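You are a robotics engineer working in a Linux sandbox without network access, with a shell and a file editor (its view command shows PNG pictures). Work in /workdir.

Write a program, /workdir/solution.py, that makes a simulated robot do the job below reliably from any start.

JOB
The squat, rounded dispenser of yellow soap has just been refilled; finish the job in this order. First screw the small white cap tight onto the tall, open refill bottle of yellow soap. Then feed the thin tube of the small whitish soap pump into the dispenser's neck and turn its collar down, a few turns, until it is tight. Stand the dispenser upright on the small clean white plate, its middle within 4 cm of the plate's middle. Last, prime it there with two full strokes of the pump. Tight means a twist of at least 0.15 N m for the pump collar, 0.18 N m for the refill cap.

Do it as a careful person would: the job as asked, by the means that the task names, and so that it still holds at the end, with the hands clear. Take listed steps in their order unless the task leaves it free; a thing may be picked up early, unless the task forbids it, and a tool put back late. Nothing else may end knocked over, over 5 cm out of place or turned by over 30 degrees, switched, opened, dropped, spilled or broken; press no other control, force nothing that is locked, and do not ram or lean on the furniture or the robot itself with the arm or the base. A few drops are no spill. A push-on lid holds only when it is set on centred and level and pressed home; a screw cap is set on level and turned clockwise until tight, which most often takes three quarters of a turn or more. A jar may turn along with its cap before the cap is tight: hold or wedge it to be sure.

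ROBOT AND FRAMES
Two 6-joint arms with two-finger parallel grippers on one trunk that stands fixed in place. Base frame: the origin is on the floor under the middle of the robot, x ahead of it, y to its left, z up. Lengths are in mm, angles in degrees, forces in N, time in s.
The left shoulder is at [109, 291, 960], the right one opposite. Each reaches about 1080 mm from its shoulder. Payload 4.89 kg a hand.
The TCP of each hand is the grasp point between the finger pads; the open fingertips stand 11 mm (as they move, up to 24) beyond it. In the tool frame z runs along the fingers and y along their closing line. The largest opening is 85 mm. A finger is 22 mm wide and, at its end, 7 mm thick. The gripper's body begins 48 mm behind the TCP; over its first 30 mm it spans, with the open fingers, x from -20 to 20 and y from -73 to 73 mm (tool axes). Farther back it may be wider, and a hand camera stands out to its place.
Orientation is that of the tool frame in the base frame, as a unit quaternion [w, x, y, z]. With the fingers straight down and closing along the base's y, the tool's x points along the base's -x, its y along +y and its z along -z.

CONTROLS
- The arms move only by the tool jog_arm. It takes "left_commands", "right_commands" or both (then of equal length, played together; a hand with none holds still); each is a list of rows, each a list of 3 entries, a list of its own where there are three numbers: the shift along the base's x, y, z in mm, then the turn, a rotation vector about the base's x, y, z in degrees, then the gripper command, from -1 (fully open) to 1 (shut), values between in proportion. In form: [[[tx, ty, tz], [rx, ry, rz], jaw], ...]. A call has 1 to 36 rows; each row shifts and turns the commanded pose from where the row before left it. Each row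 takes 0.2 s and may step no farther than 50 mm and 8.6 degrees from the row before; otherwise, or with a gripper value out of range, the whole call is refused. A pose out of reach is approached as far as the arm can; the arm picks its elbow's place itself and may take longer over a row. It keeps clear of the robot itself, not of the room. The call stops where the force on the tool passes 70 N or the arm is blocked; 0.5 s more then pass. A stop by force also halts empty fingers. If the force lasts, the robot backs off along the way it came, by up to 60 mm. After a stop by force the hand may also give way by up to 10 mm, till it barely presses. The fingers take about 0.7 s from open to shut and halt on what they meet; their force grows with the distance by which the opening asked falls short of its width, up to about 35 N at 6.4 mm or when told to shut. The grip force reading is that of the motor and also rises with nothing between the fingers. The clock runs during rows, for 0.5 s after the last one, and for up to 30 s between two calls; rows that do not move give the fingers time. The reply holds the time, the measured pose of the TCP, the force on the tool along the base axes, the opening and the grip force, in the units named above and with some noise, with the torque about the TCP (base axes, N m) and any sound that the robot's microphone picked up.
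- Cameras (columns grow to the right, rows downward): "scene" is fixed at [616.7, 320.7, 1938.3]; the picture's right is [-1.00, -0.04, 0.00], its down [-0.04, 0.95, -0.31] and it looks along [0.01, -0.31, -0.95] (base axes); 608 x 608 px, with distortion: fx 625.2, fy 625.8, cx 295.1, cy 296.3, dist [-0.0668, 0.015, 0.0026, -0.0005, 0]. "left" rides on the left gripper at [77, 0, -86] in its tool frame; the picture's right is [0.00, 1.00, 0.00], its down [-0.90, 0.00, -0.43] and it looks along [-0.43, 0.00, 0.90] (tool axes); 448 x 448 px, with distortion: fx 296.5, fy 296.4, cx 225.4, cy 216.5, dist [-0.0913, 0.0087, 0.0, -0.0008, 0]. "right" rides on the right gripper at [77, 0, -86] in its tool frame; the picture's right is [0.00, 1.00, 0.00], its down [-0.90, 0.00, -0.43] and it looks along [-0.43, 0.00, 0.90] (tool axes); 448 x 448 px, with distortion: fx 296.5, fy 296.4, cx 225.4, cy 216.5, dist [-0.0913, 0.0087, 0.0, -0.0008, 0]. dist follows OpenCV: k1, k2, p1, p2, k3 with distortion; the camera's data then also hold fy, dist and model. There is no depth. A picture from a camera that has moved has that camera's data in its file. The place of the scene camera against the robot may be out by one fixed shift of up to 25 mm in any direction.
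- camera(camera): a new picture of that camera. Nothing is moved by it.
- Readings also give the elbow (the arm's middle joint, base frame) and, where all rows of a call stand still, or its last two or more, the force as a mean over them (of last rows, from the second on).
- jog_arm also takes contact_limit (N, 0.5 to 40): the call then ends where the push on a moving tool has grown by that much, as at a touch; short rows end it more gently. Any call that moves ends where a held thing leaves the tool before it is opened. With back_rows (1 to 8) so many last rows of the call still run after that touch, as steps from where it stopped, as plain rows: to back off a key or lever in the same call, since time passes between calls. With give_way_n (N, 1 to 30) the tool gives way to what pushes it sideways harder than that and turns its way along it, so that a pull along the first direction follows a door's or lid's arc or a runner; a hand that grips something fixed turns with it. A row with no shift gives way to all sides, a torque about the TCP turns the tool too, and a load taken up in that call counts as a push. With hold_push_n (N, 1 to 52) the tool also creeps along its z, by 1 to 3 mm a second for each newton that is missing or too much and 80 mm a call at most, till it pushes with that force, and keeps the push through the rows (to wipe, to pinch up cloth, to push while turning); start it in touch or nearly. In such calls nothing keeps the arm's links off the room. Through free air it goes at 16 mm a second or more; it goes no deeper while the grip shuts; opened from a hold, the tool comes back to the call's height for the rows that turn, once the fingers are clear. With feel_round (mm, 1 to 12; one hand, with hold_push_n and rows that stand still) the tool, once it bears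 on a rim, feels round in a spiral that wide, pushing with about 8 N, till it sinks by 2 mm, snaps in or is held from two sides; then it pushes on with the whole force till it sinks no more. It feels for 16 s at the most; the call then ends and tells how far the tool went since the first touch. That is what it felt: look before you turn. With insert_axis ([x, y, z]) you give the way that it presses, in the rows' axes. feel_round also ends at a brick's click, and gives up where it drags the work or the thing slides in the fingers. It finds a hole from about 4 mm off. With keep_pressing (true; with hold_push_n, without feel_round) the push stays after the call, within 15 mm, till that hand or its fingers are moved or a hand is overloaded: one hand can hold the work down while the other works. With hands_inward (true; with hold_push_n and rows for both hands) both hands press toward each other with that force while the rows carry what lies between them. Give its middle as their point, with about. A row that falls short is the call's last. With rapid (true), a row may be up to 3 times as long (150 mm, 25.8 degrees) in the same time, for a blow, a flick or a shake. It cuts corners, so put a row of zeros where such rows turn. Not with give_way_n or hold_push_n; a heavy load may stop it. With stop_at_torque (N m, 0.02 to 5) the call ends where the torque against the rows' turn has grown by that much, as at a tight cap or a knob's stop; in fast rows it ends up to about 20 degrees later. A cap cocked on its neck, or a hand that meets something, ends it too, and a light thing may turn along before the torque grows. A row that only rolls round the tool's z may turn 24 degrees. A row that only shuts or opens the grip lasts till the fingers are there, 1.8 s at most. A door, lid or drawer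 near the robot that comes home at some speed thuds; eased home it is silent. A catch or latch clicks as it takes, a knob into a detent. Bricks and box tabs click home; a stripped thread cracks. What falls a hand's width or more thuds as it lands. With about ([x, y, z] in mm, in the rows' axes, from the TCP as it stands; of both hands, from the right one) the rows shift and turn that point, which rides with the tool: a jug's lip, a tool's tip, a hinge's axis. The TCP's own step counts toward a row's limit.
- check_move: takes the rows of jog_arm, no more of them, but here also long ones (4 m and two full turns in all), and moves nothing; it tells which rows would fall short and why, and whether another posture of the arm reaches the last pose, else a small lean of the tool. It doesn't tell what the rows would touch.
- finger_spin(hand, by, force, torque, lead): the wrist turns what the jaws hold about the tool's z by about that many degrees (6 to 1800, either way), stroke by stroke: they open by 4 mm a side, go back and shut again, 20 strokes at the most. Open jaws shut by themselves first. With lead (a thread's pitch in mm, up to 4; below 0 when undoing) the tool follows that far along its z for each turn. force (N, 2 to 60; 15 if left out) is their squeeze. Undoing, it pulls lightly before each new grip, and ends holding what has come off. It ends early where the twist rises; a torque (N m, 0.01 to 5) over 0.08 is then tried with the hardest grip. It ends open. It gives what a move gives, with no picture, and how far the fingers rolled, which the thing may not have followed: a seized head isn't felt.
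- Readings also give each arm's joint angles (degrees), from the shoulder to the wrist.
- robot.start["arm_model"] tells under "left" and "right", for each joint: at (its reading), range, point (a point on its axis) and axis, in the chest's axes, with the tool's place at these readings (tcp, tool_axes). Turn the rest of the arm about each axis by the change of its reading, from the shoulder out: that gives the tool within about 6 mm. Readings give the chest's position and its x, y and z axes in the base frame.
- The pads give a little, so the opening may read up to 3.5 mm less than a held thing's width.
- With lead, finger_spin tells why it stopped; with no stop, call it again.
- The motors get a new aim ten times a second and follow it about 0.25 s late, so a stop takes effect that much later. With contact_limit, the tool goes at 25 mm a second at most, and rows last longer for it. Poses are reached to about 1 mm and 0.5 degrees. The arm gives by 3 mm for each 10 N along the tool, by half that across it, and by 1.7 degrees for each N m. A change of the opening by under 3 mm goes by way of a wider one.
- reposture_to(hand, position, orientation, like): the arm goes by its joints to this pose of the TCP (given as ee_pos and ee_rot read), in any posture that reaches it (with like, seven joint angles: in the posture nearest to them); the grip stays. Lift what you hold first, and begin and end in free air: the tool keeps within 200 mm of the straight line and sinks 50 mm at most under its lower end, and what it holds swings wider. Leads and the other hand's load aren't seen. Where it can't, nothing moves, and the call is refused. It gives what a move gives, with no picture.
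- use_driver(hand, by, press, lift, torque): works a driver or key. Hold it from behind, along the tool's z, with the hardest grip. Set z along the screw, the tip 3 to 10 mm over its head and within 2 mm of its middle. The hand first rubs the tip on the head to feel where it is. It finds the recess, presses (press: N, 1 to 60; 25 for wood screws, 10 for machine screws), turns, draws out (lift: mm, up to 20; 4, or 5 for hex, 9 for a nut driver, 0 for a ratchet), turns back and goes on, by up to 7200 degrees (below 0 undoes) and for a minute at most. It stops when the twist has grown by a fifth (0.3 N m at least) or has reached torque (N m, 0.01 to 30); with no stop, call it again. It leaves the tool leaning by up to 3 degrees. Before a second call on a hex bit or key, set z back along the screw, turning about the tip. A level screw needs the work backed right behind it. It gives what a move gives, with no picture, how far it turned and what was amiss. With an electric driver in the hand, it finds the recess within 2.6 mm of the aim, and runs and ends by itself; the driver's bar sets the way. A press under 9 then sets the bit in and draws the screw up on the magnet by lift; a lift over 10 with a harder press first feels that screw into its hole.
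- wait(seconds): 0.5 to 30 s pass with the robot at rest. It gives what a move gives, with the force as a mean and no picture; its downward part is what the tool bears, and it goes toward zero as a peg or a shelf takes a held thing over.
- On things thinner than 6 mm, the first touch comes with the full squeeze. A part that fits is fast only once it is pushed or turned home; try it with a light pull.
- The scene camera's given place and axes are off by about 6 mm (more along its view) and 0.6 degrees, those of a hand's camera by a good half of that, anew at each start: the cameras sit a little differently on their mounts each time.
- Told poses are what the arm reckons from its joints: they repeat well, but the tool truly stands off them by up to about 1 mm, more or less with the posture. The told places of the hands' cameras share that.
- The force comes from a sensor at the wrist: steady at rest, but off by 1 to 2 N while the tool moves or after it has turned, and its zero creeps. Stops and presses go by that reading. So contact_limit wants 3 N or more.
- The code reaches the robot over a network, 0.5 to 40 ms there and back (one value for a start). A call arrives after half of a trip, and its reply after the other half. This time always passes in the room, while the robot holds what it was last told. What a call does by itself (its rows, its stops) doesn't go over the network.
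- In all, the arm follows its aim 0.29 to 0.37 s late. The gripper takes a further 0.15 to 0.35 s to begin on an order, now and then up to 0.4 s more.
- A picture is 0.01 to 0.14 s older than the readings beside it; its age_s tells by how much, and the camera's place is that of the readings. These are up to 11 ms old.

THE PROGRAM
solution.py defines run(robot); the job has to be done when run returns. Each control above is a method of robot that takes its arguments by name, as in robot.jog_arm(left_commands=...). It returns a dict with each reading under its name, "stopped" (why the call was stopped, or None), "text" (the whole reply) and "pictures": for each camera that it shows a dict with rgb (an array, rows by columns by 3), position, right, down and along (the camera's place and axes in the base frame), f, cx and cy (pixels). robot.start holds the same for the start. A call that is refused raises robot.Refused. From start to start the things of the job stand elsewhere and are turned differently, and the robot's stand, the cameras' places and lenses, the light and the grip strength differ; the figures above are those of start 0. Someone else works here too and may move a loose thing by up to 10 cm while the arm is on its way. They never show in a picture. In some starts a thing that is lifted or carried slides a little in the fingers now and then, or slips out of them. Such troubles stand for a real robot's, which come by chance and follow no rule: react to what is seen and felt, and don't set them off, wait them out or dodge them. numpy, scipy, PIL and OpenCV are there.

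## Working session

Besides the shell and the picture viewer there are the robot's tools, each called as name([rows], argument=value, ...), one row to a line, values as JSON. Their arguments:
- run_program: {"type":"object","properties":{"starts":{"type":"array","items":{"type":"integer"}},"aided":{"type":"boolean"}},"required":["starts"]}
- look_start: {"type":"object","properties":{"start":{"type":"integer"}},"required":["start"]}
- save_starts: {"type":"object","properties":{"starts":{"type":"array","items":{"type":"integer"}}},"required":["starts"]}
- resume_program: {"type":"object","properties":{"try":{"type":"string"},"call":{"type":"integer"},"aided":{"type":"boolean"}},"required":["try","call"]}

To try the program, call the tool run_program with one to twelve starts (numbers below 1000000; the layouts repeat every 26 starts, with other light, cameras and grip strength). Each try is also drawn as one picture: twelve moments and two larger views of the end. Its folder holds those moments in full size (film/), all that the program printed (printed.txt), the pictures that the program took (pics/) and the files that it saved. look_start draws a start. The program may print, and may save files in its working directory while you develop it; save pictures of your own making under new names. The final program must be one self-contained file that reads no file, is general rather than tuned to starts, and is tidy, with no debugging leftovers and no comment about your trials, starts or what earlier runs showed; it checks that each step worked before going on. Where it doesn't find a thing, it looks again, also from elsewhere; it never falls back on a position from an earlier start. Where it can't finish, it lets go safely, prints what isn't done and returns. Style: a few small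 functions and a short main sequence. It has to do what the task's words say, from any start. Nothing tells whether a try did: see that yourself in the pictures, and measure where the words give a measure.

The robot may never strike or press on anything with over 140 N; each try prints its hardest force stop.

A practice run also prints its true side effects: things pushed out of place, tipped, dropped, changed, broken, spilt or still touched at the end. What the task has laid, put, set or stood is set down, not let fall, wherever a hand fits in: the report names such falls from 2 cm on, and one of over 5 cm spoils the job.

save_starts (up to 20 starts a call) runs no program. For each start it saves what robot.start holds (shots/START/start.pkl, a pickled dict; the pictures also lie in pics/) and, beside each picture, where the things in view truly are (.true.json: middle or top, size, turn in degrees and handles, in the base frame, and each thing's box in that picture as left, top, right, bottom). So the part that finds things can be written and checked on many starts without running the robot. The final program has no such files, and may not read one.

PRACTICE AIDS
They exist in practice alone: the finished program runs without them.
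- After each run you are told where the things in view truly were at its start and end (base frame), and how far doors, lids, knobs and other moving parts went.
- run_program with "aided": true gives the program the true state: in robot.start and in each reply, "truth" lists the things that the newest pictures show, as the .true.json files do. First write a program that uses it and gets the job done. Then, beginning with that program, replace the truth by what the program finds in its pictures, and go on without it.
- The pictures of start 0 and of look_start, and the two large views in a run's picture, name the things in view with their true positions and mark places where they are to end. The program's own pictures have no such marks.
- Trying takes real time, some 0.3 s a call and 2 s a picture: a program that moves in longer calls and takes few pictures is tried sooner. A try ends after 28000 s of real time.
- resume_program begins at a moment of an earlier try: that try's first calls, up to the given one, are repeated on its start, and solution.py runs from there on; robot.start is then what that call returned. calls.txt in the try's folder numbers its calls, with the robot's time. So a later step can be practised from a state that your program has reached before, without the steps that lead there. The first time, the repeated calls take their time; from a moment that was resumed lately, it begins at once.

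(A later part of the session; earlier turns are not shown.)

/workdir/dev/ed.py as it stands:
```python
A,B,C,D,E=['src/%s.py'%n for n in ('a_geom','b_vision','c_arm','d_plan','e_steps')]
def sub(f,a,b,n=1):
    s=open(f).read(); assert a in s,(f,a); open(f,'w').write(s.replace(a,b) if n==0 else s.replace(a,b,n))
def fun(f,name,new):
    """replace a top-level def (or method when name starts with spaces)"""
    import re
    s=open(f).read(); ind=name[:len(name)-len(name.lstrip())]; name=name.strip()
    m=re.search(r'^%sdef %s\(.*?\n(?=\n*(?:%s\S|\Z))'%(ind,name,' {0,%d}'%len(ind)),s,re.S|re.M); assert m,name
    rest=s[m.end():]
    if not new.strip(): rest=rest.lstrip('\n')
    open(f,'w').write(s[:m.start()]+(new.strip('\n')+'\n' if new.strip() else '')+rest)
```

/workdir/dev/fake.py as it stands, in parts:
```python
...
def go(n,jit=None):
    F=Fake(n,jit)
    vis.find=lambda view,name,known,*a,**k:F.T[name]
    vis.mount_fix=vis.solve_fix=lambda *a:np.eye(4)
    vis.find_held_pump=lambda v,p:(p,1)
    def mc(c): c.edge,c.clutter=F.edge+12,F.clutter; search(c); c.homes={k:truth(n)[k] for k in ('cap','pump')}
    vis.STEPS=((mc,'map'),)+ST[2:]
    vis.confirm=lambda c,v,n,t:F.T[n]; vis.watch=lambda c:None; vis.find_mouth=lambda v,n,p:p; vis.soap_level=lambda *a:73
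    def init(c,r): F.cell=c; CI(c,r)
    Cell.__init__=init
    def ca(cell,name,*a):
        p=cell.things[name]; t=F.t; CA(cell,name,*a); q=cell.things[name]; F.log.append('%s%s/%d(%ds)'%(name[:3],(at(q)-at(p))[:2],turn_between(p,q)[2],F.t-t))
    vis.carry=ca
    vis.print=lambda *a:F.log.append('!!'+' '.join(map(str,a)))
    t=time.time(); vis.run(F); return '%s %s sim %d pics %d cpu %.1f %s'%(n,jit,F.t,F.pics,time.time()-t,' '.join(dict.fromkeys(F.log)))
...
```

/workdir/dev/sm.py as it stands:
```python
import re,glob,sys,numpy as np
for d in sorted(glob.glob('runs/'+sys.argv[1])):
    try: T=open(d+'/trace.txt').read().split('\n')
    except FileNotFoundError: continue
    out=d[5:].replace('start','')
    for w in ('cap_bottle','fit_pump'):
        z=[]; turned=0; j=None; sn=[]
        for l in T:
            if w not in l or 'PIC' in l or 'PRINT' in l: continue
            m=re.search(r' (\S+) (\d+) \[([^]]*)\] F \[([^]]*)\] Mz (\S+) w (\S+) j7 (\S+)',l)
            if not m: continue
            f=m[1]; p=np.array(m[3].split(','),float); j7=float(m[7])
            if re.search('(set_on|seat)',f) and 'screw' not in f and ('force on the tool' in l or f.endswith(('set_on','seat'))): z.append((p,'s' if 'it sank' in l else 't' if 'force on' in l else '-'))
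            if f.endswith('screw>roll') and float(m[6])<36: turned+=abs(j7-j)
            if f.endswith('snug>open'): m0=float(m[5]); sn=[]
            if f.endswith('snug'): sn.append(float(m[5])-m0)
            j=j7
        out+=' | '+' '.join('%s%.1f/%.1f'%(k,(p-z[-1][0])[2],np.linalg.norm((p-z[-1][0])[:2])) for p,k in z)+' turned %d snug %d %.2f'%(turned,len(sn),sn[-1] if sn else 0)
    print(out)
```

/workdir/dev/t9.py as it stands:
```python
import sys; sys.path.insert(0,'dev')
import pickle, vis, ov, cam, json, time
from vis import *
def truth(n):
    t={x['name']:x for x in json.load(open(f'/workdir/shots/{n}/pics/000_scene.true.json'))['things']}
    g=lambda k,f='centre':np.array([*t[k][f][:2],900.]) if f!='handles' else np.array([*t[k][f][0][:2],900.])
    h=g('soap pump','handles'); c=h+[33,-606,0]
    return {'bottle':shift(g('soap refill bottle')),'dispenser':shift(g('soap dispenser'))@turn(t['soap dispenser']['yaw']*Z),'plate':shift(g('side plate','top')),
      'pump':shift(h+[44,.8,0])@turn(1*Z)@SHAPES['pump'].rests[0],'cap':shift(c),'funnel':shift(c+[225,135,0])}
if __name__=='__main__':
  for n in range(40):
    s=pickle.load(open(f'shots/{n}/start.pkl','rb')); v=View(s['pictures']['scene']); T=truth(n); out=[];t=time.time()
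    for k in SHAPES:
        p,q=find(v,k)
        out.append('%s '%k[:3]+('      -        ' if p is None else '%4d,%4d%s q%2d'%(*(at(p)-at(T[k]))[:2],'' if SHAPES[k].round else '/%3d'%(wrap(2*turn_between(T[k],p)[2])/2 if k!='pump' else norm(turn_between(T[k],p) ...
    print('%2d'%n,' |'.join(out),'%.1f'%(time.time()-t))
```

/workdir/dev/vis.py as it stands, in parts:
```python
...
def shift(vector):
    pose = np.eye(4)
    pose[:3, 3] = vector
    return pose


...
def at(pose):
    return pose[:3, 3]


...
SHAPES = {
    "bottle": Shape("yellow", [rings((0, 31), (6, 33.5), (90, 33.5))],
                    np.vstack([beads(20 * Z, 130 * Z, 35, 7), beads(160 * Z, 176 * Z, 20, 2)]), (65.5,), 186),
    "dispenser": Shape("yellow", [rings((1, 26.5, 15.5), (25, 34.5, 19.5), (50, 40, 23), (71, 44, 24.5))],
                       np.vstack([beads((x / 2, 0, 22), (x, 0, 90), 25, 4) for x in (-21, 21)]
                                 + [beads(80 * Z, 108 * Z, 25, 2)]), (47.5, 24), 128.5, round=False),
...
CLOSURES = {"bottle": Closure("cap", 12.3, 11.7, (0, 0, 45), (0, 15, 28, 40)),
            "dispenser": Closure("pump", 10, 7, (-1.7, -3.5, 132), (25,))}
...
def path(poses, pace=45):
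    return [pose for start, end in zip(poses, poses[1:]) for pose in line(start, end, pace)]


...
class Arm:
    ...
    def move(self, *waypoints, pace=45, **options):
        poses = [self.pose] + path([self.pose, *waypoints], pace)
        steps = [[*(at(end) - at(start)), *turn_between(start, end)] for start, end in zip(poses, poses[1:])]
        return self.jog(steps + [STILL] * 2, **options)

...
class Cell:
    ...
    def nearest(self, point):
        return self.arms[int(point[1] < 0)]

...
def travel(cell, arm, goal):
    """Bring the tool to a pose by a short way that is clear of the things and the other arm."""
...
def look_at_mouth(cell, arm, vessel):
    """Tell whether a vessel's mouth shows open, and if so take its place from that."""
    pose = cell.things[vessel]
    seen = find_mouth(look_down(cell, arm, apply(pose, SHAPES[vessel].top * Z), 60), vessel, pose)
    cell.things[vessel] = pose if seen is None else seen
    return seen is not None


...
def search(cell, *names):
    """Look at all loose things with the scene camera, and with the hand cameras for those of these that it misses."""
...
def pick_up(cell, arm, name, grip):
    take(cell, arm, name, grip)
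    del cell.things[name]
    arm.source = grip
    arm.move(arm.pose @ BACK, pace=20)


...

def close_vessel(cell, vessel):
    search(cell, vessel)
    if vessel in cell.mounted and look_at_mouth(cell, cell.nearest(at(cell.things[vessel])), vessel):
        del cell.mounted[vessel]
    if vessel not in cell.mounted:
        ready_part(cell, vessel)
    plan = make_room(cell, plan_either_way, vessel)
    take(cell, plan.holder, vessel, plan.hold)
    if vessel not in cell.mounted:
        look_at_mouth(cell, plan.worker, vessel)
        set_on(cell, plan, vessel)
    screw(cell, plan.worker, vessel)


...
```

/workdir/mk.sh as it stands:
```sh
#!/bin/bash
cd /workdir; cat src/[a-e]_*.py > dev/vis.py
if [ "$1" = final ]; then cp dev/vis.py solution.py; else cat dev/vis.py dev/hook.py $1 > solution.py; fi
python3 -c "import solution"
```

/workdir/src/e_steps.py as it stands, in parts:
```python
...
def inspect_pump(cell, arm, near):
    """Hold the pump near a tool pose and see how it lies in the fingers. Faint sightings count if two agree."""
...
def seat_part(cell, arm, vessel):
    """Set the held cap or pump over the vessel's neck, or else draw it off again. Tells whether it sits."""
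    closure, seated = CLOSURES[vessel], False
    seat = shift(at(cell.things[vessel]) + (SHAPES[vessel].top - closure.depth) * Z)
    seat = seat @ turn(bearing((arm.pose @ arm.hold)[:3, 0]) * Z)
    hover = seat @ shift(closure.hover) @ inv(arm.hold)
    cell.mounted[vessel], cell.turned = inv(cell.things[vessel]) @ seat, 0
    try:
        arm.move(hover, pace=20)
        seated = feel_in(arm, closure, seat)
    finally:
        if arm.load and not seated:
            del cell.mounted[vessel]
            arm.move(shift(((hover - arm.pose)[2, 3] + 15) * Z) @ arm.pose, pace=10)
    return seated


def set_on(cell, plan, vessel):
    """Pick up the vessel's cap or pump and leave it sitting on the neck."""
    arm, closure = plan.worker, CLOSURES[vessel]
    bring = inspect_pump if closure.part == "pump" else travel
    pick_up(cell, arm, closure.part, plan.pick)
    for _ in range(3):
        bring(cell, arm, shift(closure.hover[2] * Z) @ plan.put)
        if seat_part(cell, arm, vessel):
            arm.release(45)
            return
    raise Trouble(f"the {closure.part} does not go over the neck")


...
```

run_program(starts=[4003,4000,4001,4002,4005,4006,4007,4011], aided=true)

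```text
start 4003: the program ran to its end; ended at 478 s after 263 calls; force stops 0; side effects: none; picture: runs/034_start4003/film.png
truly, at the start (base frame, mm): soap refill bottle middle [685.0, -11.0, 993.0], turned 66.0 degrees; soap dispenser middle [566.0, 255.0, 965.0], turned -1.0 degrees; side plate top [893.0, 56.0, 906.0], turned 88.0 degrees; soap pump middle [653.0, 301.0, 912.0], slid to -0.0 (shut 0.0, open 11.0); refill cap middle [680.0, -300.0, 909.0], turned -90.0 degrees
truly, at the end (base frame, mm): soap refill bottle middle [686.0, -10.0, 993.0], turned 70.0 degrees; soap dispenser middle [894.0, 56.0, 972.0], turned -20.0 degrees; side plate top [893.0, 56.0, 906.0], turned 88.0 degrees; soap pump middle [896.0, 61.0, 1062.0], slid to -0.0 (shut 0.0, open 11.0)
truly, parts that move: soap pump slides from 0 (shut) to 11 (open) mm: -0 at the start, -0 to 11 on the way, -0 at the end; dishwasher program dial turns from 0 (shut) to 240 (open) degrees: 0 at the start, 0 to 0 on the way, 0 at the end; dishwasher power button slides from 0 (shut) to 2 (open) mm: -0 at the start, -0 to -0 on the way, -0 at the end; dishwasher start button slides from 0 (shut) to 2 (open) mm: -0 at the start, -0 to -0 on the way, -0 at the end; kitchen scale tare button slides from 0 (shut) to 2 (open) mm: -0 at the start, -0 to -0 on the way, -0 at the end; kettle switch turns from 0 (shut) to 14 (open) degrees: 0 at the start, 0 to 0 on the way, 0 at the end; dial turns from 0 (shut) to 355 (open) degrees: 0 at the start, 0 to 0 on the way, 0 at the end
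cap_bottle: the cap has slipped
sim time 478.4

start 4000: the program ran to its end; ended at 346 s after 184 calls; force stops 0; side effects: none; picture: runs/034_start4000/film.png
truly, at the start (base frame, mm): soap refill bottle middle [738.0, -147.0, 993.0], turned -159.0 degrees; soap dispenser middle [572.0, 203.0, 965.0], turned 174.0 degrees; side plate top [886.0, 42.0, 906.0], turned -174.0 degrees; soap pump middle [653.0, 301.0, 912.0], slid to -0.0 (shut 0.0, open 11.0)
truly, at the end (base frame, mm): soap refill bottle middle [738.0, -151.0, 993.0], turned -164.0 degrees; soap dispenser middle [874.0, 41.0, 972.0], turned 180.0 degrees; soap pump middle [873.0, 46.0, 1062.0], slid to -0.0 (shut 0.0, open 11.0)
truly, parts that move: soap pump slides from 0 (shut) to 11 (open) mm: -0 at the start, -0 to 11 on the way, -0 at the end; dishwasher program dial turns from 0 (shut) to 240 (open) degrees: 0 at the start, 0 to 0 on the way, 0 at the end; dishwasher power button slides from 0 (shut) to 2 (open) mm: -0 at the start, -0 to -0 on the way, -0 at the end; dishwasher start button slides from 0 (shut) to 2 (open) mm: -0 at the start, -0 to -0 on the way, -0 at the end; kitchen scale tare button slides from 0 (shut) to 2 (open) mm: -0 at the start, -0 to -0 on the way, -0 at the end; dial turns from 0 (shut) to 355 (open) degrees: 0 at the start, 0 to 0 on the way, 0 at the end; kettle switch turns from 0 (shut) to 14 (open) degrees: 0 at the start, 0 to 0 on the way, 0 at the end
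sim time 346.4

start 4001: the program ran to its end; ended at 364 s after 189 calls; force stops 0; side effects: none; picture: runs/034_start4001/film.png
truly, at the start (base frame, mm): soap refill bottle middle [761.0, -233.0, 993.0], turned -59.0 degrees; soap dispenser middle [736.0, -88.0, 965.0], turned -74.0 degrees; side plate top [890.0, -20.0, 906.0], turned -90.0 degrees; soap pump middle [653.0, 251.0, 912.0], slid to -0.0 (shut 0.0, open 11.0); refill cap middle [680.0, -350.0, 909.0], turned -90.0 degrees
truly, at the end (base frame, mm): soap refill bottle middle [761.0, -233.0, 993.0], turned -60.0 degrees; soap dispenser middle [890.0, -18.0, 972.0], turned 160.0 degrees; soap pump middle [891.0, -13.0, 1062.0], slid to -0.0 (shut 0.0, open 11.0)
truly, parts that move: soap pump slides from 0 (shut) to 11 (open) mm: -0 at the start, -0 to 11 on the way, -0 at the end; dishwasher program dial turns from 0 (shut) to 240 (open) degrees: 0 at the start, 0 to 0 on the way, 0 at the end; dishwasher power button slides from 0 (shut) to 2 (open) mm: -0 at the start, -0 to -0 on the way, -0 at the end; kitchen scale tare button slides from 0 (shut) to 2 (open) mm: -0 at the start, -0 to -0 on the way, -0 at the end; dial turns from 0 (shut) to 355 (open) degrees: 0 at the start, 0 to 0 on the way, 0 at the end; kettle lid turns from 0 (shut) to 82 (open) degrees: -0 at the start, -0 to -0 on the way, -0 at the end; kettle switch turns from 0 (shut) to 14 (open) degrees: 0 at the start, 0 to 0 on the way, 0 at the end
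sim time 363.7

start 4002: the program ran to its end; ended at 441 s after 279 calls; force stops 0; side effects: none; picture: runs/034_start4002/film.png
truly, at the start (base frame, mm): soap refill bottle middle [636.0, -135.0, 993.0], turned 60.0 degrees; soap dispenser middle [614.0, 206.0, 965.0], turned 146.0 degrees; side plate top [877.0, 63.0, 906.0], turned -15.0 degrees; soap pump middle [653.0, 301.0, 912.0], slid to -0.0 (shut 0.0, open 11.0)
truly, at the end (base frame, mm): soap refill bottle middle [635.0, -136.0, 993.0], turned 59.0 degrees; soap dispenser middle [614.0, 206.0, 965.0], turned 146.0 degrees; side plate top [877.0, 63.0, 906.0], turned -15.0 degrees; soap pump middle [653.0, 301.0, 912.0], slid to -0.0 (shut 0.0, open 11.0); refill cap middle [635.0, -136.0, 1083.0], turned -78.0 degrees
truly, parts that move: soap pump slides from 0 (shut) to 11 (open) mm: -0 at the start, -0 to -0 on the way, -0 at the end; dishwasher program dial turns from 0 (shut) to 240 (open) degrees: 0 at the start, 0 to 0 on the way, 0 at the end; dishwasher power button slides from 0 (shut) to 2 (open) mm: -0 at the start, -0 to -0 on the way, -0 at the end; dishwasher start button slides from 0 (shut) to 2 (open) mm: -0 at the start, -0 to -0 on the way, -0 at the end; kitchen scale tare button slides from 0 (shut) to 2 (open) mm: -0 at the start, -0 to -0 on the way, -0 at the end; kettle switch turns from 0 (shut) to 14 (open) degrees: 0 at the start, 0 to 0 on the way, 0 at the end; kettle lid turns from 0 (shut) to 82 (open) degrees: -0 at the start, -0 to -0 on the way, -0 at the end; dial turns from 0 (shut) to 355 (open) degrees: 0 at the start, 0 to 0 on the way, 0 at the end
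cap_bottle: the cap has slipped
cap_bottle: cannot find the cap
cap_bottle: cannot find the cap
cap_bottle: cannot find the cap
cap_bottle: cannot find the cap
cap_bottle: cannot find the cap
cap_bottle: cannot find the cap
cap_bottle: cannot find the cap
cap_bottle: cannot find the cap
Not done: screw the cap onto the refill bottle; screw the pump into the dispenser; stand the dispenser on the plate; prime the pump with two strokes; leave the refill bottle in its place; leave the dispenser on the plate
sim time 440.6

start 4005: the program ran to its end; ended at 457 s after 280 calls; force stops 0; side effects: none; picture: runs/034_start4005/film.png
truly, at the start (base frame, mm): soap refill bottle middle [709.0, -61.0, 993.0], turned 40.0 degrees; soap dispenser middle [716.0, 92.0, 965.0], turned -39.0 degrees; side plate top [927.0, 40.0, 906.0], turned -177.0 degrees; soap pump middle [703.0, 301.0, 912.0], slid to -0.0 (shut 0.0, open 11.0); pump collar middle [785.0, 308.0, 914.0], turned -89.0 degrees
truly, at the end (base frame, mm): soap refill bottle middle [709.0, -61.0, 993.0], turned 41.0 degrees; soap dispenser middle [716.0, 92.0, 965.0], turned -39.0 degrees; side plate top [927.0, 40.0, 906.0], turned -177.0 degrees; soap pump middle [703.0, 301.0, 912.0], slid to -0.0 (shut 0.0, open 11.0)
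truly, parts that move: soap pump slides from 0 (shut) to 11 (open) mm: -0 at the start, -0 to -0 on the way, -0 at the end; dishwasher program dial turns from 0 (shut) to 240 (open) degrees: 0 at the start, 0 to 0 on the way, 0 at the end; dishwasher power button slides from 0 (shut) to 2 (open) mm: -0 at the start, -0 to -0 on the way, -0 at the end; dishwasher start button slides from 0 (shut) to 2 (open) mm: -0 at the start, -0 to -0 on the way, -0 at the end; kitchen scale tare button slides from 0 (shut) to 2 (open) mm: -0 at the start, -0 to -0 on the way, -0 at the end; top right drawer unit drawer slides from 0 (shut) to 575 (open) mm: 0 at the start, 0 to 0 on the way, 0 at the end; kettle switch turns from 0 (shut) to 14 (open) degrees: 0 at the start, 0 to 0 on the way, 0 at the end; second right drawer unit drawer slides from 0 (shut) to 575 (open) mm: 0 at the start, 0 to 0 on the way, 0 at the end
cap_bottle: the cap has slipped
cap_bottle: cannot find the cap
cap_bottle: cannot find the cap
cap_bottle: cannot find the cap
cap_bottle: cannot find the cap
cap_bottle: cannot find the cap
cap_bottle: cannot find the cap
cap_bottle: cannot find the cap
cap_bottle: cannot find the cap
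Not done: screw the cap onto the refill bottle; screw the pump into the dispenser; stand the dispenser on the plate; prime the pump with two strokes; leave the refill bottle in its place; leave the dispenser on the plate
sim time 457.3

start 4006: the program ran to its end; ended at 480 s after 297 calls; force stops 0; side effects: none; picture: runs/034_start4006/film.png
truly, at the start (base frame, mm): soap refill bottle middle [687.0, -54.0, 993.0], turned 71.0 degrees; soap dispenser middle [602.0, 101.0, 965.0], turned -178.0 degrees; side plate top [890.0, 80.0, 906.0], turned -90.0 degrees; soap pump middle [653.0, 351.0, 912.0], slid to -0.0 (shut 0.0, open 11.0); refill cap middle [680.0, -250.0, 909.0], turned -90.0 degrees; kitchen scale tare button middle [829.0, -355.0, 919.0], slid to -0.0 (shut 0.0, open 2.0)
truly, at the end (base frame, mm): soap refill bottle middle [688.0, -53.0, 993.0], turned 71.0 degrees; soap dispenser middle [602.0, 101.0, 965.0], turned -178.0 degrees; side plate top [890.0, 80.0, 906.0], turned -90.0 degrees; soap pump middle [653.0, 351.0, 912.0], slid to -0.0 (shut 0.0, open 11.0); pump collar middle [735.0, 358.0, 914.0], turned -89.0 degrees
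truly, parts that move: soap pump slides from 0 (shut) to 11 (open) mm: -0 at the start, -0 to -0 on the way, -0 at the end; kitchen scale tare button slides from 0 (shut) to 2 (open) mm: -0 at the start, -0 to -0 on the way, -0 at the end; dishwasher program dial turns from 0 (shut) to 240 (open) degrees: 0 at the start, 0 to 0 on the way, 0 at the end; dishwasher power button slides from 0 (shut) to 2 (open) mm: -0 at the start, -0 to -0 on the way, -0 at the end; kettle switch turns from 0 (shut) to 14 (open) degrees: 0 at the start, 0 to 0 on the way, 0 at the end; top right drawer unit drawer slides from 0 (shut) to 575 (open) mm: 0 at the start, 0 to 0 on the way, 0 at the end; dial turns from 0 (shut) to 355 (open) degrees: 0 at the start, 0 to 0 on the way, 0 at the end
cap_bottle: the cap has slipped
cap_bottle: cannot find the cap
cap_bottle: cannot find the cap
cap_bottle: cannot find the cap
cap_bottle: cannot find the cap
cap_bottle: cannot find the cap
cap_bottle: cannot find the cap
cap_bottle: cannot find the cap
cap_bottle: cannot find the cap
Not done: screw the cap onto the refill bottle; screw the pump into the dispenser; stand the dispenser on the plate; prime the pump with two strokes; leave the refill bottle in its place; leave the dispenser on the plate
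sim time 480.4

start 4007: the program ran to its end; ended at 325 s after 174 calls; force stops 0; side effects: none; picture: runs/034_start4007/film.png
truly, at the start (base frame, mm): soap refill bottle middle [619.0, -219.0, 993.0], turned 34.0 degrees; soap dispenser middle [498.0, 33.0, 965.0], turned -91.0 degrees; side plate top [840.0, 30.0, 906.0], turned -90.0 degrees; soap pump middle [603.0, 301.0, 912.0], slid to -0.0 (shut 0.0, open 11.0); pump collar middle [685.0, 308.0, 914.0], turned -89.0 degrees; refill cap middle [630.0, -300.0, 909.0], turned -90.0 degrees
truly, at the end (base frame, mm): soap refill bottle middle [617.0, -220.0, 993.0], turned 33.0 degrees; soap dispenser middle [843.0, 29.0, 972.0], turned -39.0 degrees; side plate top [840.0, 30.0, 906.0], turned -90.0 degrees; soap pump middle [838.0, 28.0, 1062.0], slid to -0.0 (shut 0.0, open 11.0); refill cap middle [617.0, -220.0, 1079.0], turned 150.0 degrees
truly, parts that move: soap pump slides from 0 (shut) to 11 (open) mm: -0 at the start, -0 to 11 on the way, -0 at the end; dishwasher program dial turns from 0 (shut) to 240 (open) degrees: 0 at the start, 0 to 0 on the way, 0 at the end; top right drawer unit drawer slides from 0 (shut) to 575 (open) mm: 0 at the start, 0 to 0 on the way, 0 at the end; kettle switch turns from 0 (shut) to 14 (open) degrees: 0 at the start, 0 to 0 on the way, 0 at the end; kitchen scale tare button slides from 0 (shut) to 2 (open) mm: -0 at the start, -0 to -0 on the way, -0 at the end
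sim time 325.3

start 4011: the program ran to its end; ended at 448 s after 278 calls; force stops 0; side effects: none; picture: runs/034_start4011/film.png
truly, at the start (base frame, mm): soap refill bottle middle [663.0, -65.0, 993.0], turned 67.0 degrees; soap dispenser middle [725.0, 177.0, 965.0], turned 167.0 degrees; side plate top [890.0, 30.0, 906.0], turned -90.0 degrees; soap pump middle [653.0, 301.0, 912.0], slid to -0.0 (shut 0.0, open 11.0); pump collar middle [735.0, 308.0, 914.0], turned -89.0 degrees
truly, at the end (base frame, mm): soap refill bottle middle [663.0, -65.0, 993.0], turned 67.0 degrees; soap dispenser middle [725.0, 177.0, 965.0], turned 167.0 degrees; side plate top [890.0, 30.0, 906.0], turned -90.0 degrees; soap pump middle [653.0, 301.0, 912.0], slid to -0.0 (shut 0.0, open 11.0)
truly, parts that move: soap pump slides from 0 (shut) to 11 (open) mm: -0 at the start, -0 to -0 on the way, -0 at the end; dishwasher program dial turns from 0 (shut) to 240 (open) degrees: 0 at the start, 0 to 0 on the way, 0 at the end; dishwasher power button slides from 0 (shut) to 2 (open) mm: -0 at the start, -0 to -0 on the way, -0 at the end; dishwasher start button slides from 0 (shut) to 2 (open) mm: -0 at the start, -0 to -0 on the way, -0 at the end; kitchen scale tare button slides from 0 (shut) to 2 (open) mm: -0 at the start, -0 to -0 on the way, -0 at the end; top right drawer unit drawer slides from 0 (shut) to 575 (open) mm: 0 at the start, 0 to 0 on the way, 0 at the end; kettle switch turns from 0 (shut) to 14 (open) degrees: 0 at the start, 0 to 0 on the way, 0 at the end; kettle lid turns from 0 (shut) to 82 (open) degrees: -0 at the start, -0 to -0 on the way, -0 at the end
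cap_bottle: the cap has slipped
cap_bottle: cannot find the cap
cap_bottle: cannot find the cap
cap_bottle: cannot find the cap
cap_bottle: cannot find the cap
cap_bottle: cannot find the cap
cap_bottle: cannot find the cap
cap_bottle: cannot find the cap
cap_bottle: cannot find the cap
Not done: screw the cap onto the refill bottle; screw the pump into the dispenser; stand the dispenser on the plate; prime the pump with two strokes; leave the refill bottle in its place; leave the dispenser on the plate
sim time 448.3
```

```bash
cd /workdir && python3 - <<'E'
import cv2, numpy as np, glob
ims=[cv2.imread(sorted(glob.glob(f'runs/034_start{n}/pics/*scene.png'))[-1])[150:,:] for n in (4002,4005,4006,4011)]
cv2.imwrite('v/a.png',np.vstack([np.hstack(ims[:2]),np.hstack(ims[2:])]))
E
for n in 4000 4001 4007; do grep -h "seat_part" runs/034_start$n/trace.txt| grep "cap err" | cut -c1-7,55-215; echo; done
```

```text
  68.9 >seat_part>_move>move 3 [732.5, -152.9, 1151.9] F [-0.3, 0.7, -0.6] Mz -0.02 w 32.9 j7 1.2 cap err [ 3.3 -0.3 -6.2] [-80.0, 0]  
  71.8 >seat_part>feel_in>_move>move 15 [733.1, -152.2, 1112.3] F [-0.2, -0.5, 1.3] Mz 0.02 w 32.9 j7 0.7 cap err [ 3.   0.4 -5.8] [-80.0, 0] stopped in row 12 (right h
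  80.4 >seat_part>feel_in 3 [736.6, -151.2, 1100.5] F [-0.2, 0.1, 0.7] Mz 0.03 w 32.9 j7 0.6 cap err [ 3.4 -0.3 -5.6] [-80.0, 0] stopped in row 3 (right hand): it sank 

  71.2 >seat_part>_move>move 3 [753.1, -233.2, 1144.8] F [0.4, -0.2, 0.3] Mz 0.04 w 32.6 j7 -0.7 cap err [ 1.  -0.4  3.4] [-115.0, 0]  
  73.6 >seat_part>feel_in>_move>move 15 [752.5, -232.5, 1115.3] F [-1.5, 0.6, 0.6] Mz -0.08 w 32.6 j7 -0.5 cap err [ 0.4 -0.4  3.9] [-115.0, 1] stopped in row 9 (right 
  80.0 >seat_part>feel_in 3 [752.6, -234.6, 1103.4] F [-0.5, 1.1, 0.8] Mz -0.07 w 32.6 j7 -0.8 cap err [0.6 0.2 4. ] [-115.0, 0] stopped in row 3 (right hand): it sank 

  68.2 >seat_part>_move>move 3 [611.3, -224.6, 1154.9] F [1.1, 0.1, -0.3] Mz -0.01 w 31.6 j7 -43.8 cap err [-0.2 -0.2 -5.9] [-120.0, 0]  
  71.1 >seat_part>feel_in>_move>move 15 [611.3, -223.8, 1115.1] F [0.6, -0.4, 0.1] Mz 0.02 w 31.6 j7 -43.7 cap err [-0.2 -0.4 -6.7] [-120.0, 0] stopped in row 12 (right
  78.7 >seat_part>feel_in 3 [613.7, -225.3, 1103.9] F [-0.7, 0.9, 1.0] Mz 0.0 w 32.0 j7 -43.8 cap err [-0.  -0.8 -5.9] [-120.0, 1] stopped in row 3 (right hand): it san
```

View /workdir/v/a.png

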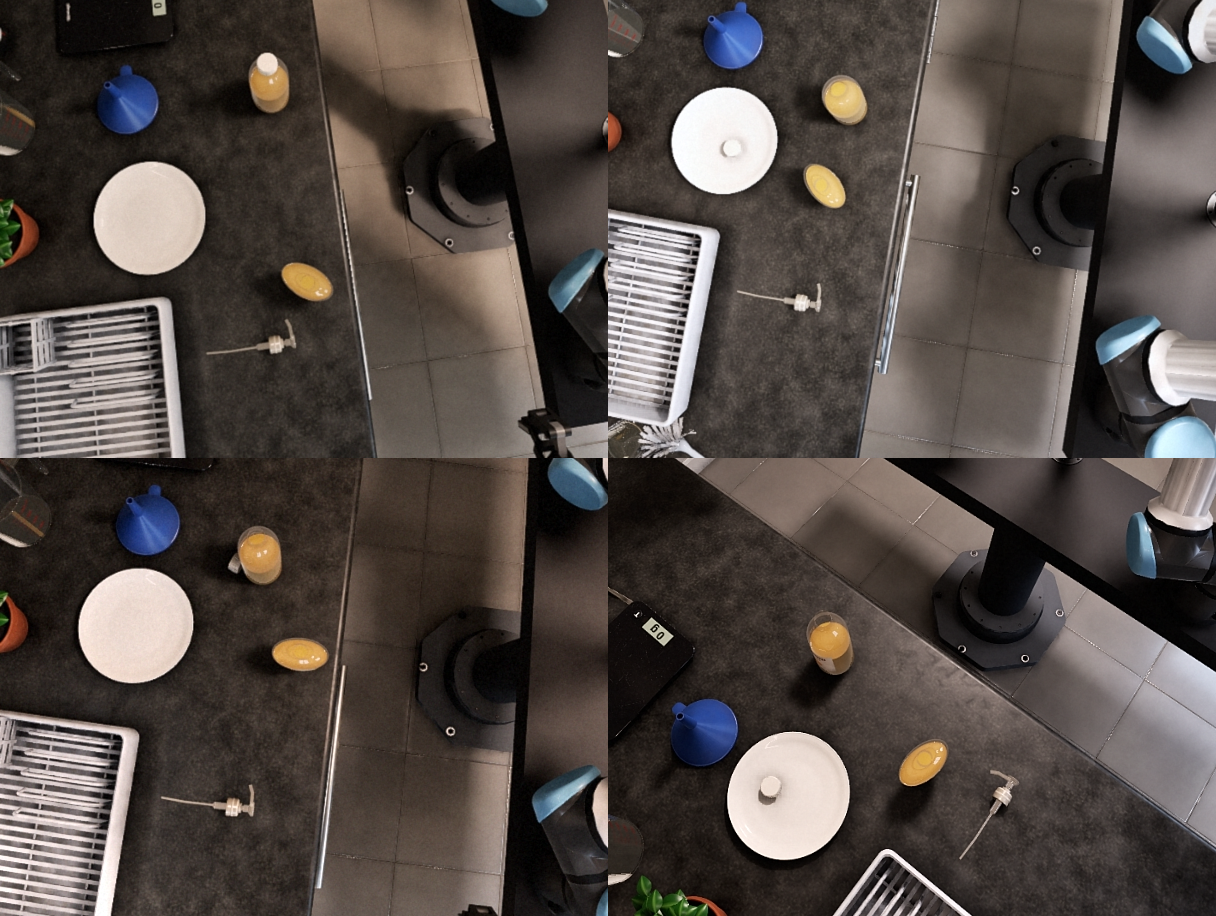

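```bash
cd /workdir && grep -E "transfer.*close|find cap|FAULT" runs/034_start4003/trace.txt | sed -E 's/_run>cap_bottle>close_vessel>//' | cut -c1-230 | head -20
sed -i 's/    vis.mount_fix=vis.solve_fix/    vis.look_at_fallen_cap=lambda c,p:p\n    vis.mount_fix=vis.solve_fix/' dev/fake.py; time python3 dev/fake.py 2000 2060 > /tmp/f.txt; grep '!!' /tmp/f.txt | cut -c1-130 | head -12; sed -E 's/.*cpu ([0-9.]+).*/\1/' /tmp/f.txt | sort -n | tail -3
```

```text
  33.6    find cap (array([ 678.5, -300.9,  900. ]), 0, 'q1.00') err [-1.5 -0.9  0. ] {'yaw': -90.0, 'tilt': 0}
  33.6    find cap (array([ 678.5, -300.9,  900. ]), 0, 'q1.00') err [-1.5 -0.9  0. ] {'yaw': -90.0, 'tilt': 0}
  33.6    find cap (array([ 678.5, -300.9,  900. ]), 0, 'q1.00') err [-1.5 -0.9  0. ] {'yaw': -90.0, 'tilt': 0}
  66.9 FAULT ('slipin cap', (0, 16, 0))
  94.7    find cap None  {'yaw': -5.0, 'tilt': 90}
  99.0    find cap None  {'yaw': -5.0, 'tilt': 90}
 101.4    find cap None  {'yaw': -5.0, 'tilt': 90}
 104.8    find cap (array([689. ,  39.7, 916.4]), -94, 'q0.90') err [-1.   9.7 21.4] {'yaw': -5.0, 'tilt': 90}
 107.4    find cap (array([689.2,  40.2, 916.4]), -94, 'q0.83') err [-0.8 10.2 21.4] {'yaw': -5.0, 'tilt': 90}
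 110.5    find cap None  {'yaw': -5.0, 'tilt': 90}
 113.3    find cap None  {'yaw': -5.0, 'tilt': 90}
 116.8    find cap None  {'yaw': -5.0, 'tilt': 90}
 119.6    find cap None  {'yaw': -5.0, 'tilt': 90}
 123.2    find cap (array([686.7,  22.2, 916.4]), 81, 'q1.00') err [-3.3 -7.8 21.4] {'yaw': -5.0, 'tilt': 90}
 126.7    find cap (array([687.6,  22.1, 916.4]), 86, 'q0.96') err [-2.4 -7.9 21.4] {'yaw': -5.0, 'tilt': 90}
 144.6 l ready_part>right_cap>transfer>pick_up>pick_up>take>close 1 [689.0, 48.6, 929.9] F [-0.4, 1.5, -2.1] Mz 0.05 w 32.4 j7 91.6   
 166.6    find cap (array([ 677.7, -179.2,  900.2]), -29, 'q1.00') err [-1.3 -0.2  0.2] {'yaw': -169.0, 'tilt': 0}
9 2011 sim 4 pics 15 cpu 21.4 cap [ 676. -147.] !!cap_bottle: there is no room to get at the cap !!Not done: screw the cap onto th
20 2022 sim 4 pics 15 cpu 55.5 cap [795. -18.] !!cap_bottle: there is no room to turn the cap !!Not done: screw the cap onto the r
1 2029 sim 4 pics 15 cpu 23.5 cap [ 715. -137.] !!cap_bottle: there is no room to get at the cap !!Not done: screw the cap onto th
12 2040 sim 299 pics 25 cpu 3.0 cap [ 641. -172.] !!cap_bottle: there is no room to move the right arm dis[246. -64.]/-61(30s)
16 2044 sim 4 pics 15 cpu 43.6 cap [765. -91.] !!cap_bottle: there is no room to get at the cap !!Not done: screw the cap onto the
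0 2054 sim 4 pics 15 cpu 23.5 cap [643. 264.] !!cap_bottle: there is no room to get at the cap !!Not done: screw the cap onto the 
23.5
43.6
55.5
real	3m1.896s
user	5m51.061s
sys	0m0.651s
```

```bash
cd /workdir && cat runs/0[23]*/trace.txt | grep -c "mouth \["; grep -c "mouth None" runs/0[23]*/trace.txt | grep -v ':0'
python3 - <<'E'
import sys; sys.path.insert(0,'dev')
from ed import *
sub(E, '''    bring = inspect_pump if closure.part == "pump" else travel
''', '')
sub(E, '''        bring(cell, arm, shift(closure.hover[2] * Z) @ plan.put)
''', '''        if closure.part == "pump":
            inspect_pump(cell, arm, shift(closure.hover[2] * Z) @ plan.put)
''')
sub(E, "        arm.move(hover, pace=20)\n", "        travel(cell, arm, hover)\n")
E
sed -n '/^def seat_part/,/^def snug/p' src/e_steps.py
```

```text
167
def seat_part(cell, arm, vessel):
    """Set the held cap or pump over the vessel's neck, or else draw it off again. Tells whether it sits."""
    closure, seated = CLOSURES[vessel], False
    seat = shift(at(cell.things[vessel]) + (SHAPES[vessel].top - closure.depth) * Z)
    seat = seat @ turn(bearing((arm.pose @ arm.hold)[:3, 0]) * Z)
    hover = seat @ shift(closure.hover) @ inv(arm.hold)
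    cell.mounted[vessel], cell.turned = inv(cell.things[vessel]) @ seat, 0
    try:
        travel(cell, arm, hover)
        seated = feel_in(arm, closure, seat)
    finally:
        if arm.load and not seated:
            del cell.mounted[vessel]
            arm.move(shift(((hover - arm.pose)[2, 3] + 15) * Z) @ arm.pose, pace=10)
    return seated


def set_on(cell, plan, vessel):
    """Pick up the vessel's cap or pump and leave it sitting on the neck."""
    arm, closure = plan.worker, CLOSURES[vessel]
    pick_up(cell, arm, closure.part, plan.pick)
    for _ in range(3):
        if closure.part == "pump":
            inspect_pump(cell, arm, shift(closure.hover[2] * Z) @ plan.put)
        if seat_part(cell, arm, vessel):
            arm.release(45)
            return
    raise Trouble(f"the {closure.part} does not go over the neck")


def snug(arm):
```

```bash
cd /workdir && python3 - <<'E'
import sys; sys.path.insert(0,'dev')
from ed import *
sub(E, '''        if closure.part == "pump":
            inspect_pump(cell, arm, shift(closure.hover[2] * Z) @ plan.put)
''','''        bring(cell, arm, shift(closure.hover[2] * Z) @ plan.put)
''')
sub(E, '''    pick_up(cell, arm, closure.part, plan.pick)
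''', '''    bring = inspect_pump if closure.part == "pump" else travel
    pick_up(cell, arm, closure.part, plan.pick)
''')
sub(E, "        travel(cell, arm, hover)\n", "        arm.move(hover, pace=20)\n")
sub(E, '''def close_vessel(cell, vessel):
    search(cell, vessel)
    if vessel in cell.mounted and look_at_mouth(cell, cell.nearest(at(cell.things[vessel])), vessel):
        del cell.mounted[vessel]
''','''def close_vessel(cell, vessel):
    """Screw a vessel's cap or pump on. One that has left the counter sits on the neck, unless the mouth shows."""
    search(cell, vessel)
    if CLOSURES[vessel].part not in cell.things:
        cell.mounted.setdefault(vessel, shift((SHAPES[vessel].top - CLOSURES[vessel].depth) * Z))
        if look_at_mouth(cell, cell.nearest(at(cell.things[vessel])), vessel):
            del cell.mounted[vessel]
''')
E
./mk.sh; awk 'length>120' dev/vis.py
```

```text
(no output)
```

resume_program(try="031_start4003", call=60, aided=true)

```text
start 4003: the program ran to its end; ended at 539 s after 233 calls; force stops 0; side effects: none; picture: runs/035_start4003/film.png
truly, at the start (base frame, mm): soap refill bottle middle [685.0, -11.0, 993.0], turned 66.0 degrees; soap dispenser middle [566.0, 255.0, 965.0], turned -1.0 degrees; side plate top [893.0, 56.0, 906.0], turned 88.0 degrees; soap pump middle [653.0, 301.0, 912.0], slid to -0.0 (shut 0.0, open 11.0); refill cap middle [680.0, -300.0, 909.0], turned -90.0 degrees
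truly, at the end (base frame, mm): soap refill bottle middle [684.0, -10.0, 993.0], turned 57.0 degrees; soap dispenser middle [895.0, 56.0, 972.0], turned -21.0 degrees; side plate top [893.0, 56.0, 906.0], turned 88.0 degrees; soap pump middle [897.0, 61.0, 1062.0], slid to -0.0 (shut 0.0, open 11.0)
truly, parts that move: soap pump slides from 0 (shut) to 11 (open) mm: -0 at the start, -0 to 11 on the way, -0 at the end; kitchen scale tare button slides from 0 (shut) to 2 (open) mm: -0 at the start, -0 to -0 on the way, -0 at the end; dishwasher program dial turns from 0 (shut) to 240 (open) degrees: 0 at the start, 0 to 0 on the way, 0 at the end
sim time 538.5
```

```bash
cd /workdir && grep -E "transfer.*(close|open) |find cap" runs/035_start4003/trace.txt | sed -E 's/cap_bottle>close_vessel>//' | cut -c1-200 | head -20; python3 dev/sm.py '035*'
cat > dev/x6.py <<'E'

_PLAN = {206: [('dropat cap',)]}
E
./mk.sh "dev/faults.py dev/x6.py"
```

```text
 128.0    find cap (array([768.5,  84.7, 916.4]), 67, 'q1.00') err [-4.5 -8.3 22.4] {'yaw': 157.0, 'tilt': 90}
 135.3    find cap (array([768. ,  84.6, 916.4]), 66, 'q1.00') err [-5.  -8.4 22.4] {'yaw': 157.0, 'tilt': 90}
 139.0    find cap (array([768.4,  84.7, 916.4]), 67, 'q1.00') err [-4.6 -8.3 22.4] {'yaw': 157.0, 'tilt': 90}
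 143.0    find cap (array([768.2,  84.4, 916.4]), 66, 'q1.00') err [-4.8 -8.6 22.4] {'yaw': 157.0, 'tilt': 90}
 146.7    find cap (array([768.4,  84.7, 916.4]), 67, 'q1.00') err [-4.6 -8.3 22.4] {'yaw': 157.0, 'tilt': 90}
 150.6    find cap (array([767.9,  84.7, 916.4]), 67, 'q1.00') err [-5.1 -8.3 22.4] {'yaw': 157.0, 'tilt': 90}
 167.3 l ready_part>right_cap>transfer>pick_up>take>close 1 [772.3, 93.1, 927.7] F [-0.7, 0.1, 0.7] Mz 0.02 w 18.1 j7 -7.6   
 179.1 l ready_part>right_cap>transfer>search>clear_hands>release>open 1 [767.7, 204.5, 927.8] F [-0.2, 0.1, 0.1] Mz 0.0 w 56.7 j7 36.3   
 184.8    find cap (array([764.5, 194.2, 916.7]), 60, 'q1.00') err [ 2.5 -6.8 22.7] {'yaw': -150.0, 'tilt': 90}
 188.0    find cap (array([764.9, 193.2, 916.7]), 59, 'q1.00') err [ 2.9 -7.8 22.7] {'yaw': -150.0, 'tilt': 90}
 202.9 l ready_part>right_cap>transfer>pick_up>take>close 1 [750.8, 216.6, 930.1] F [-1.7, 1.4, -2.6] Mz 0.05 w 32.4 j7 120.4   
 219.2 l ready_part>right_cap>transfer>search>clear_hands>release>open 1 [761.7, 215.8, 927.1] F [-0.3, 0.3, 0.1] Mz 0.02 w 56.4 j7 -59.7   
 224.6    find cap (array([766.9, 205.7, 899.9]), -60, 'q1.00') err [-1.1  0.7 -0.1] {'yaw': 71.0, 'tilt': 0}
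035_4003 | t0.0/0.0 turned 448 snug 7 0.61 | t0.0/0.0 turned 539 snug 3 0.64
```

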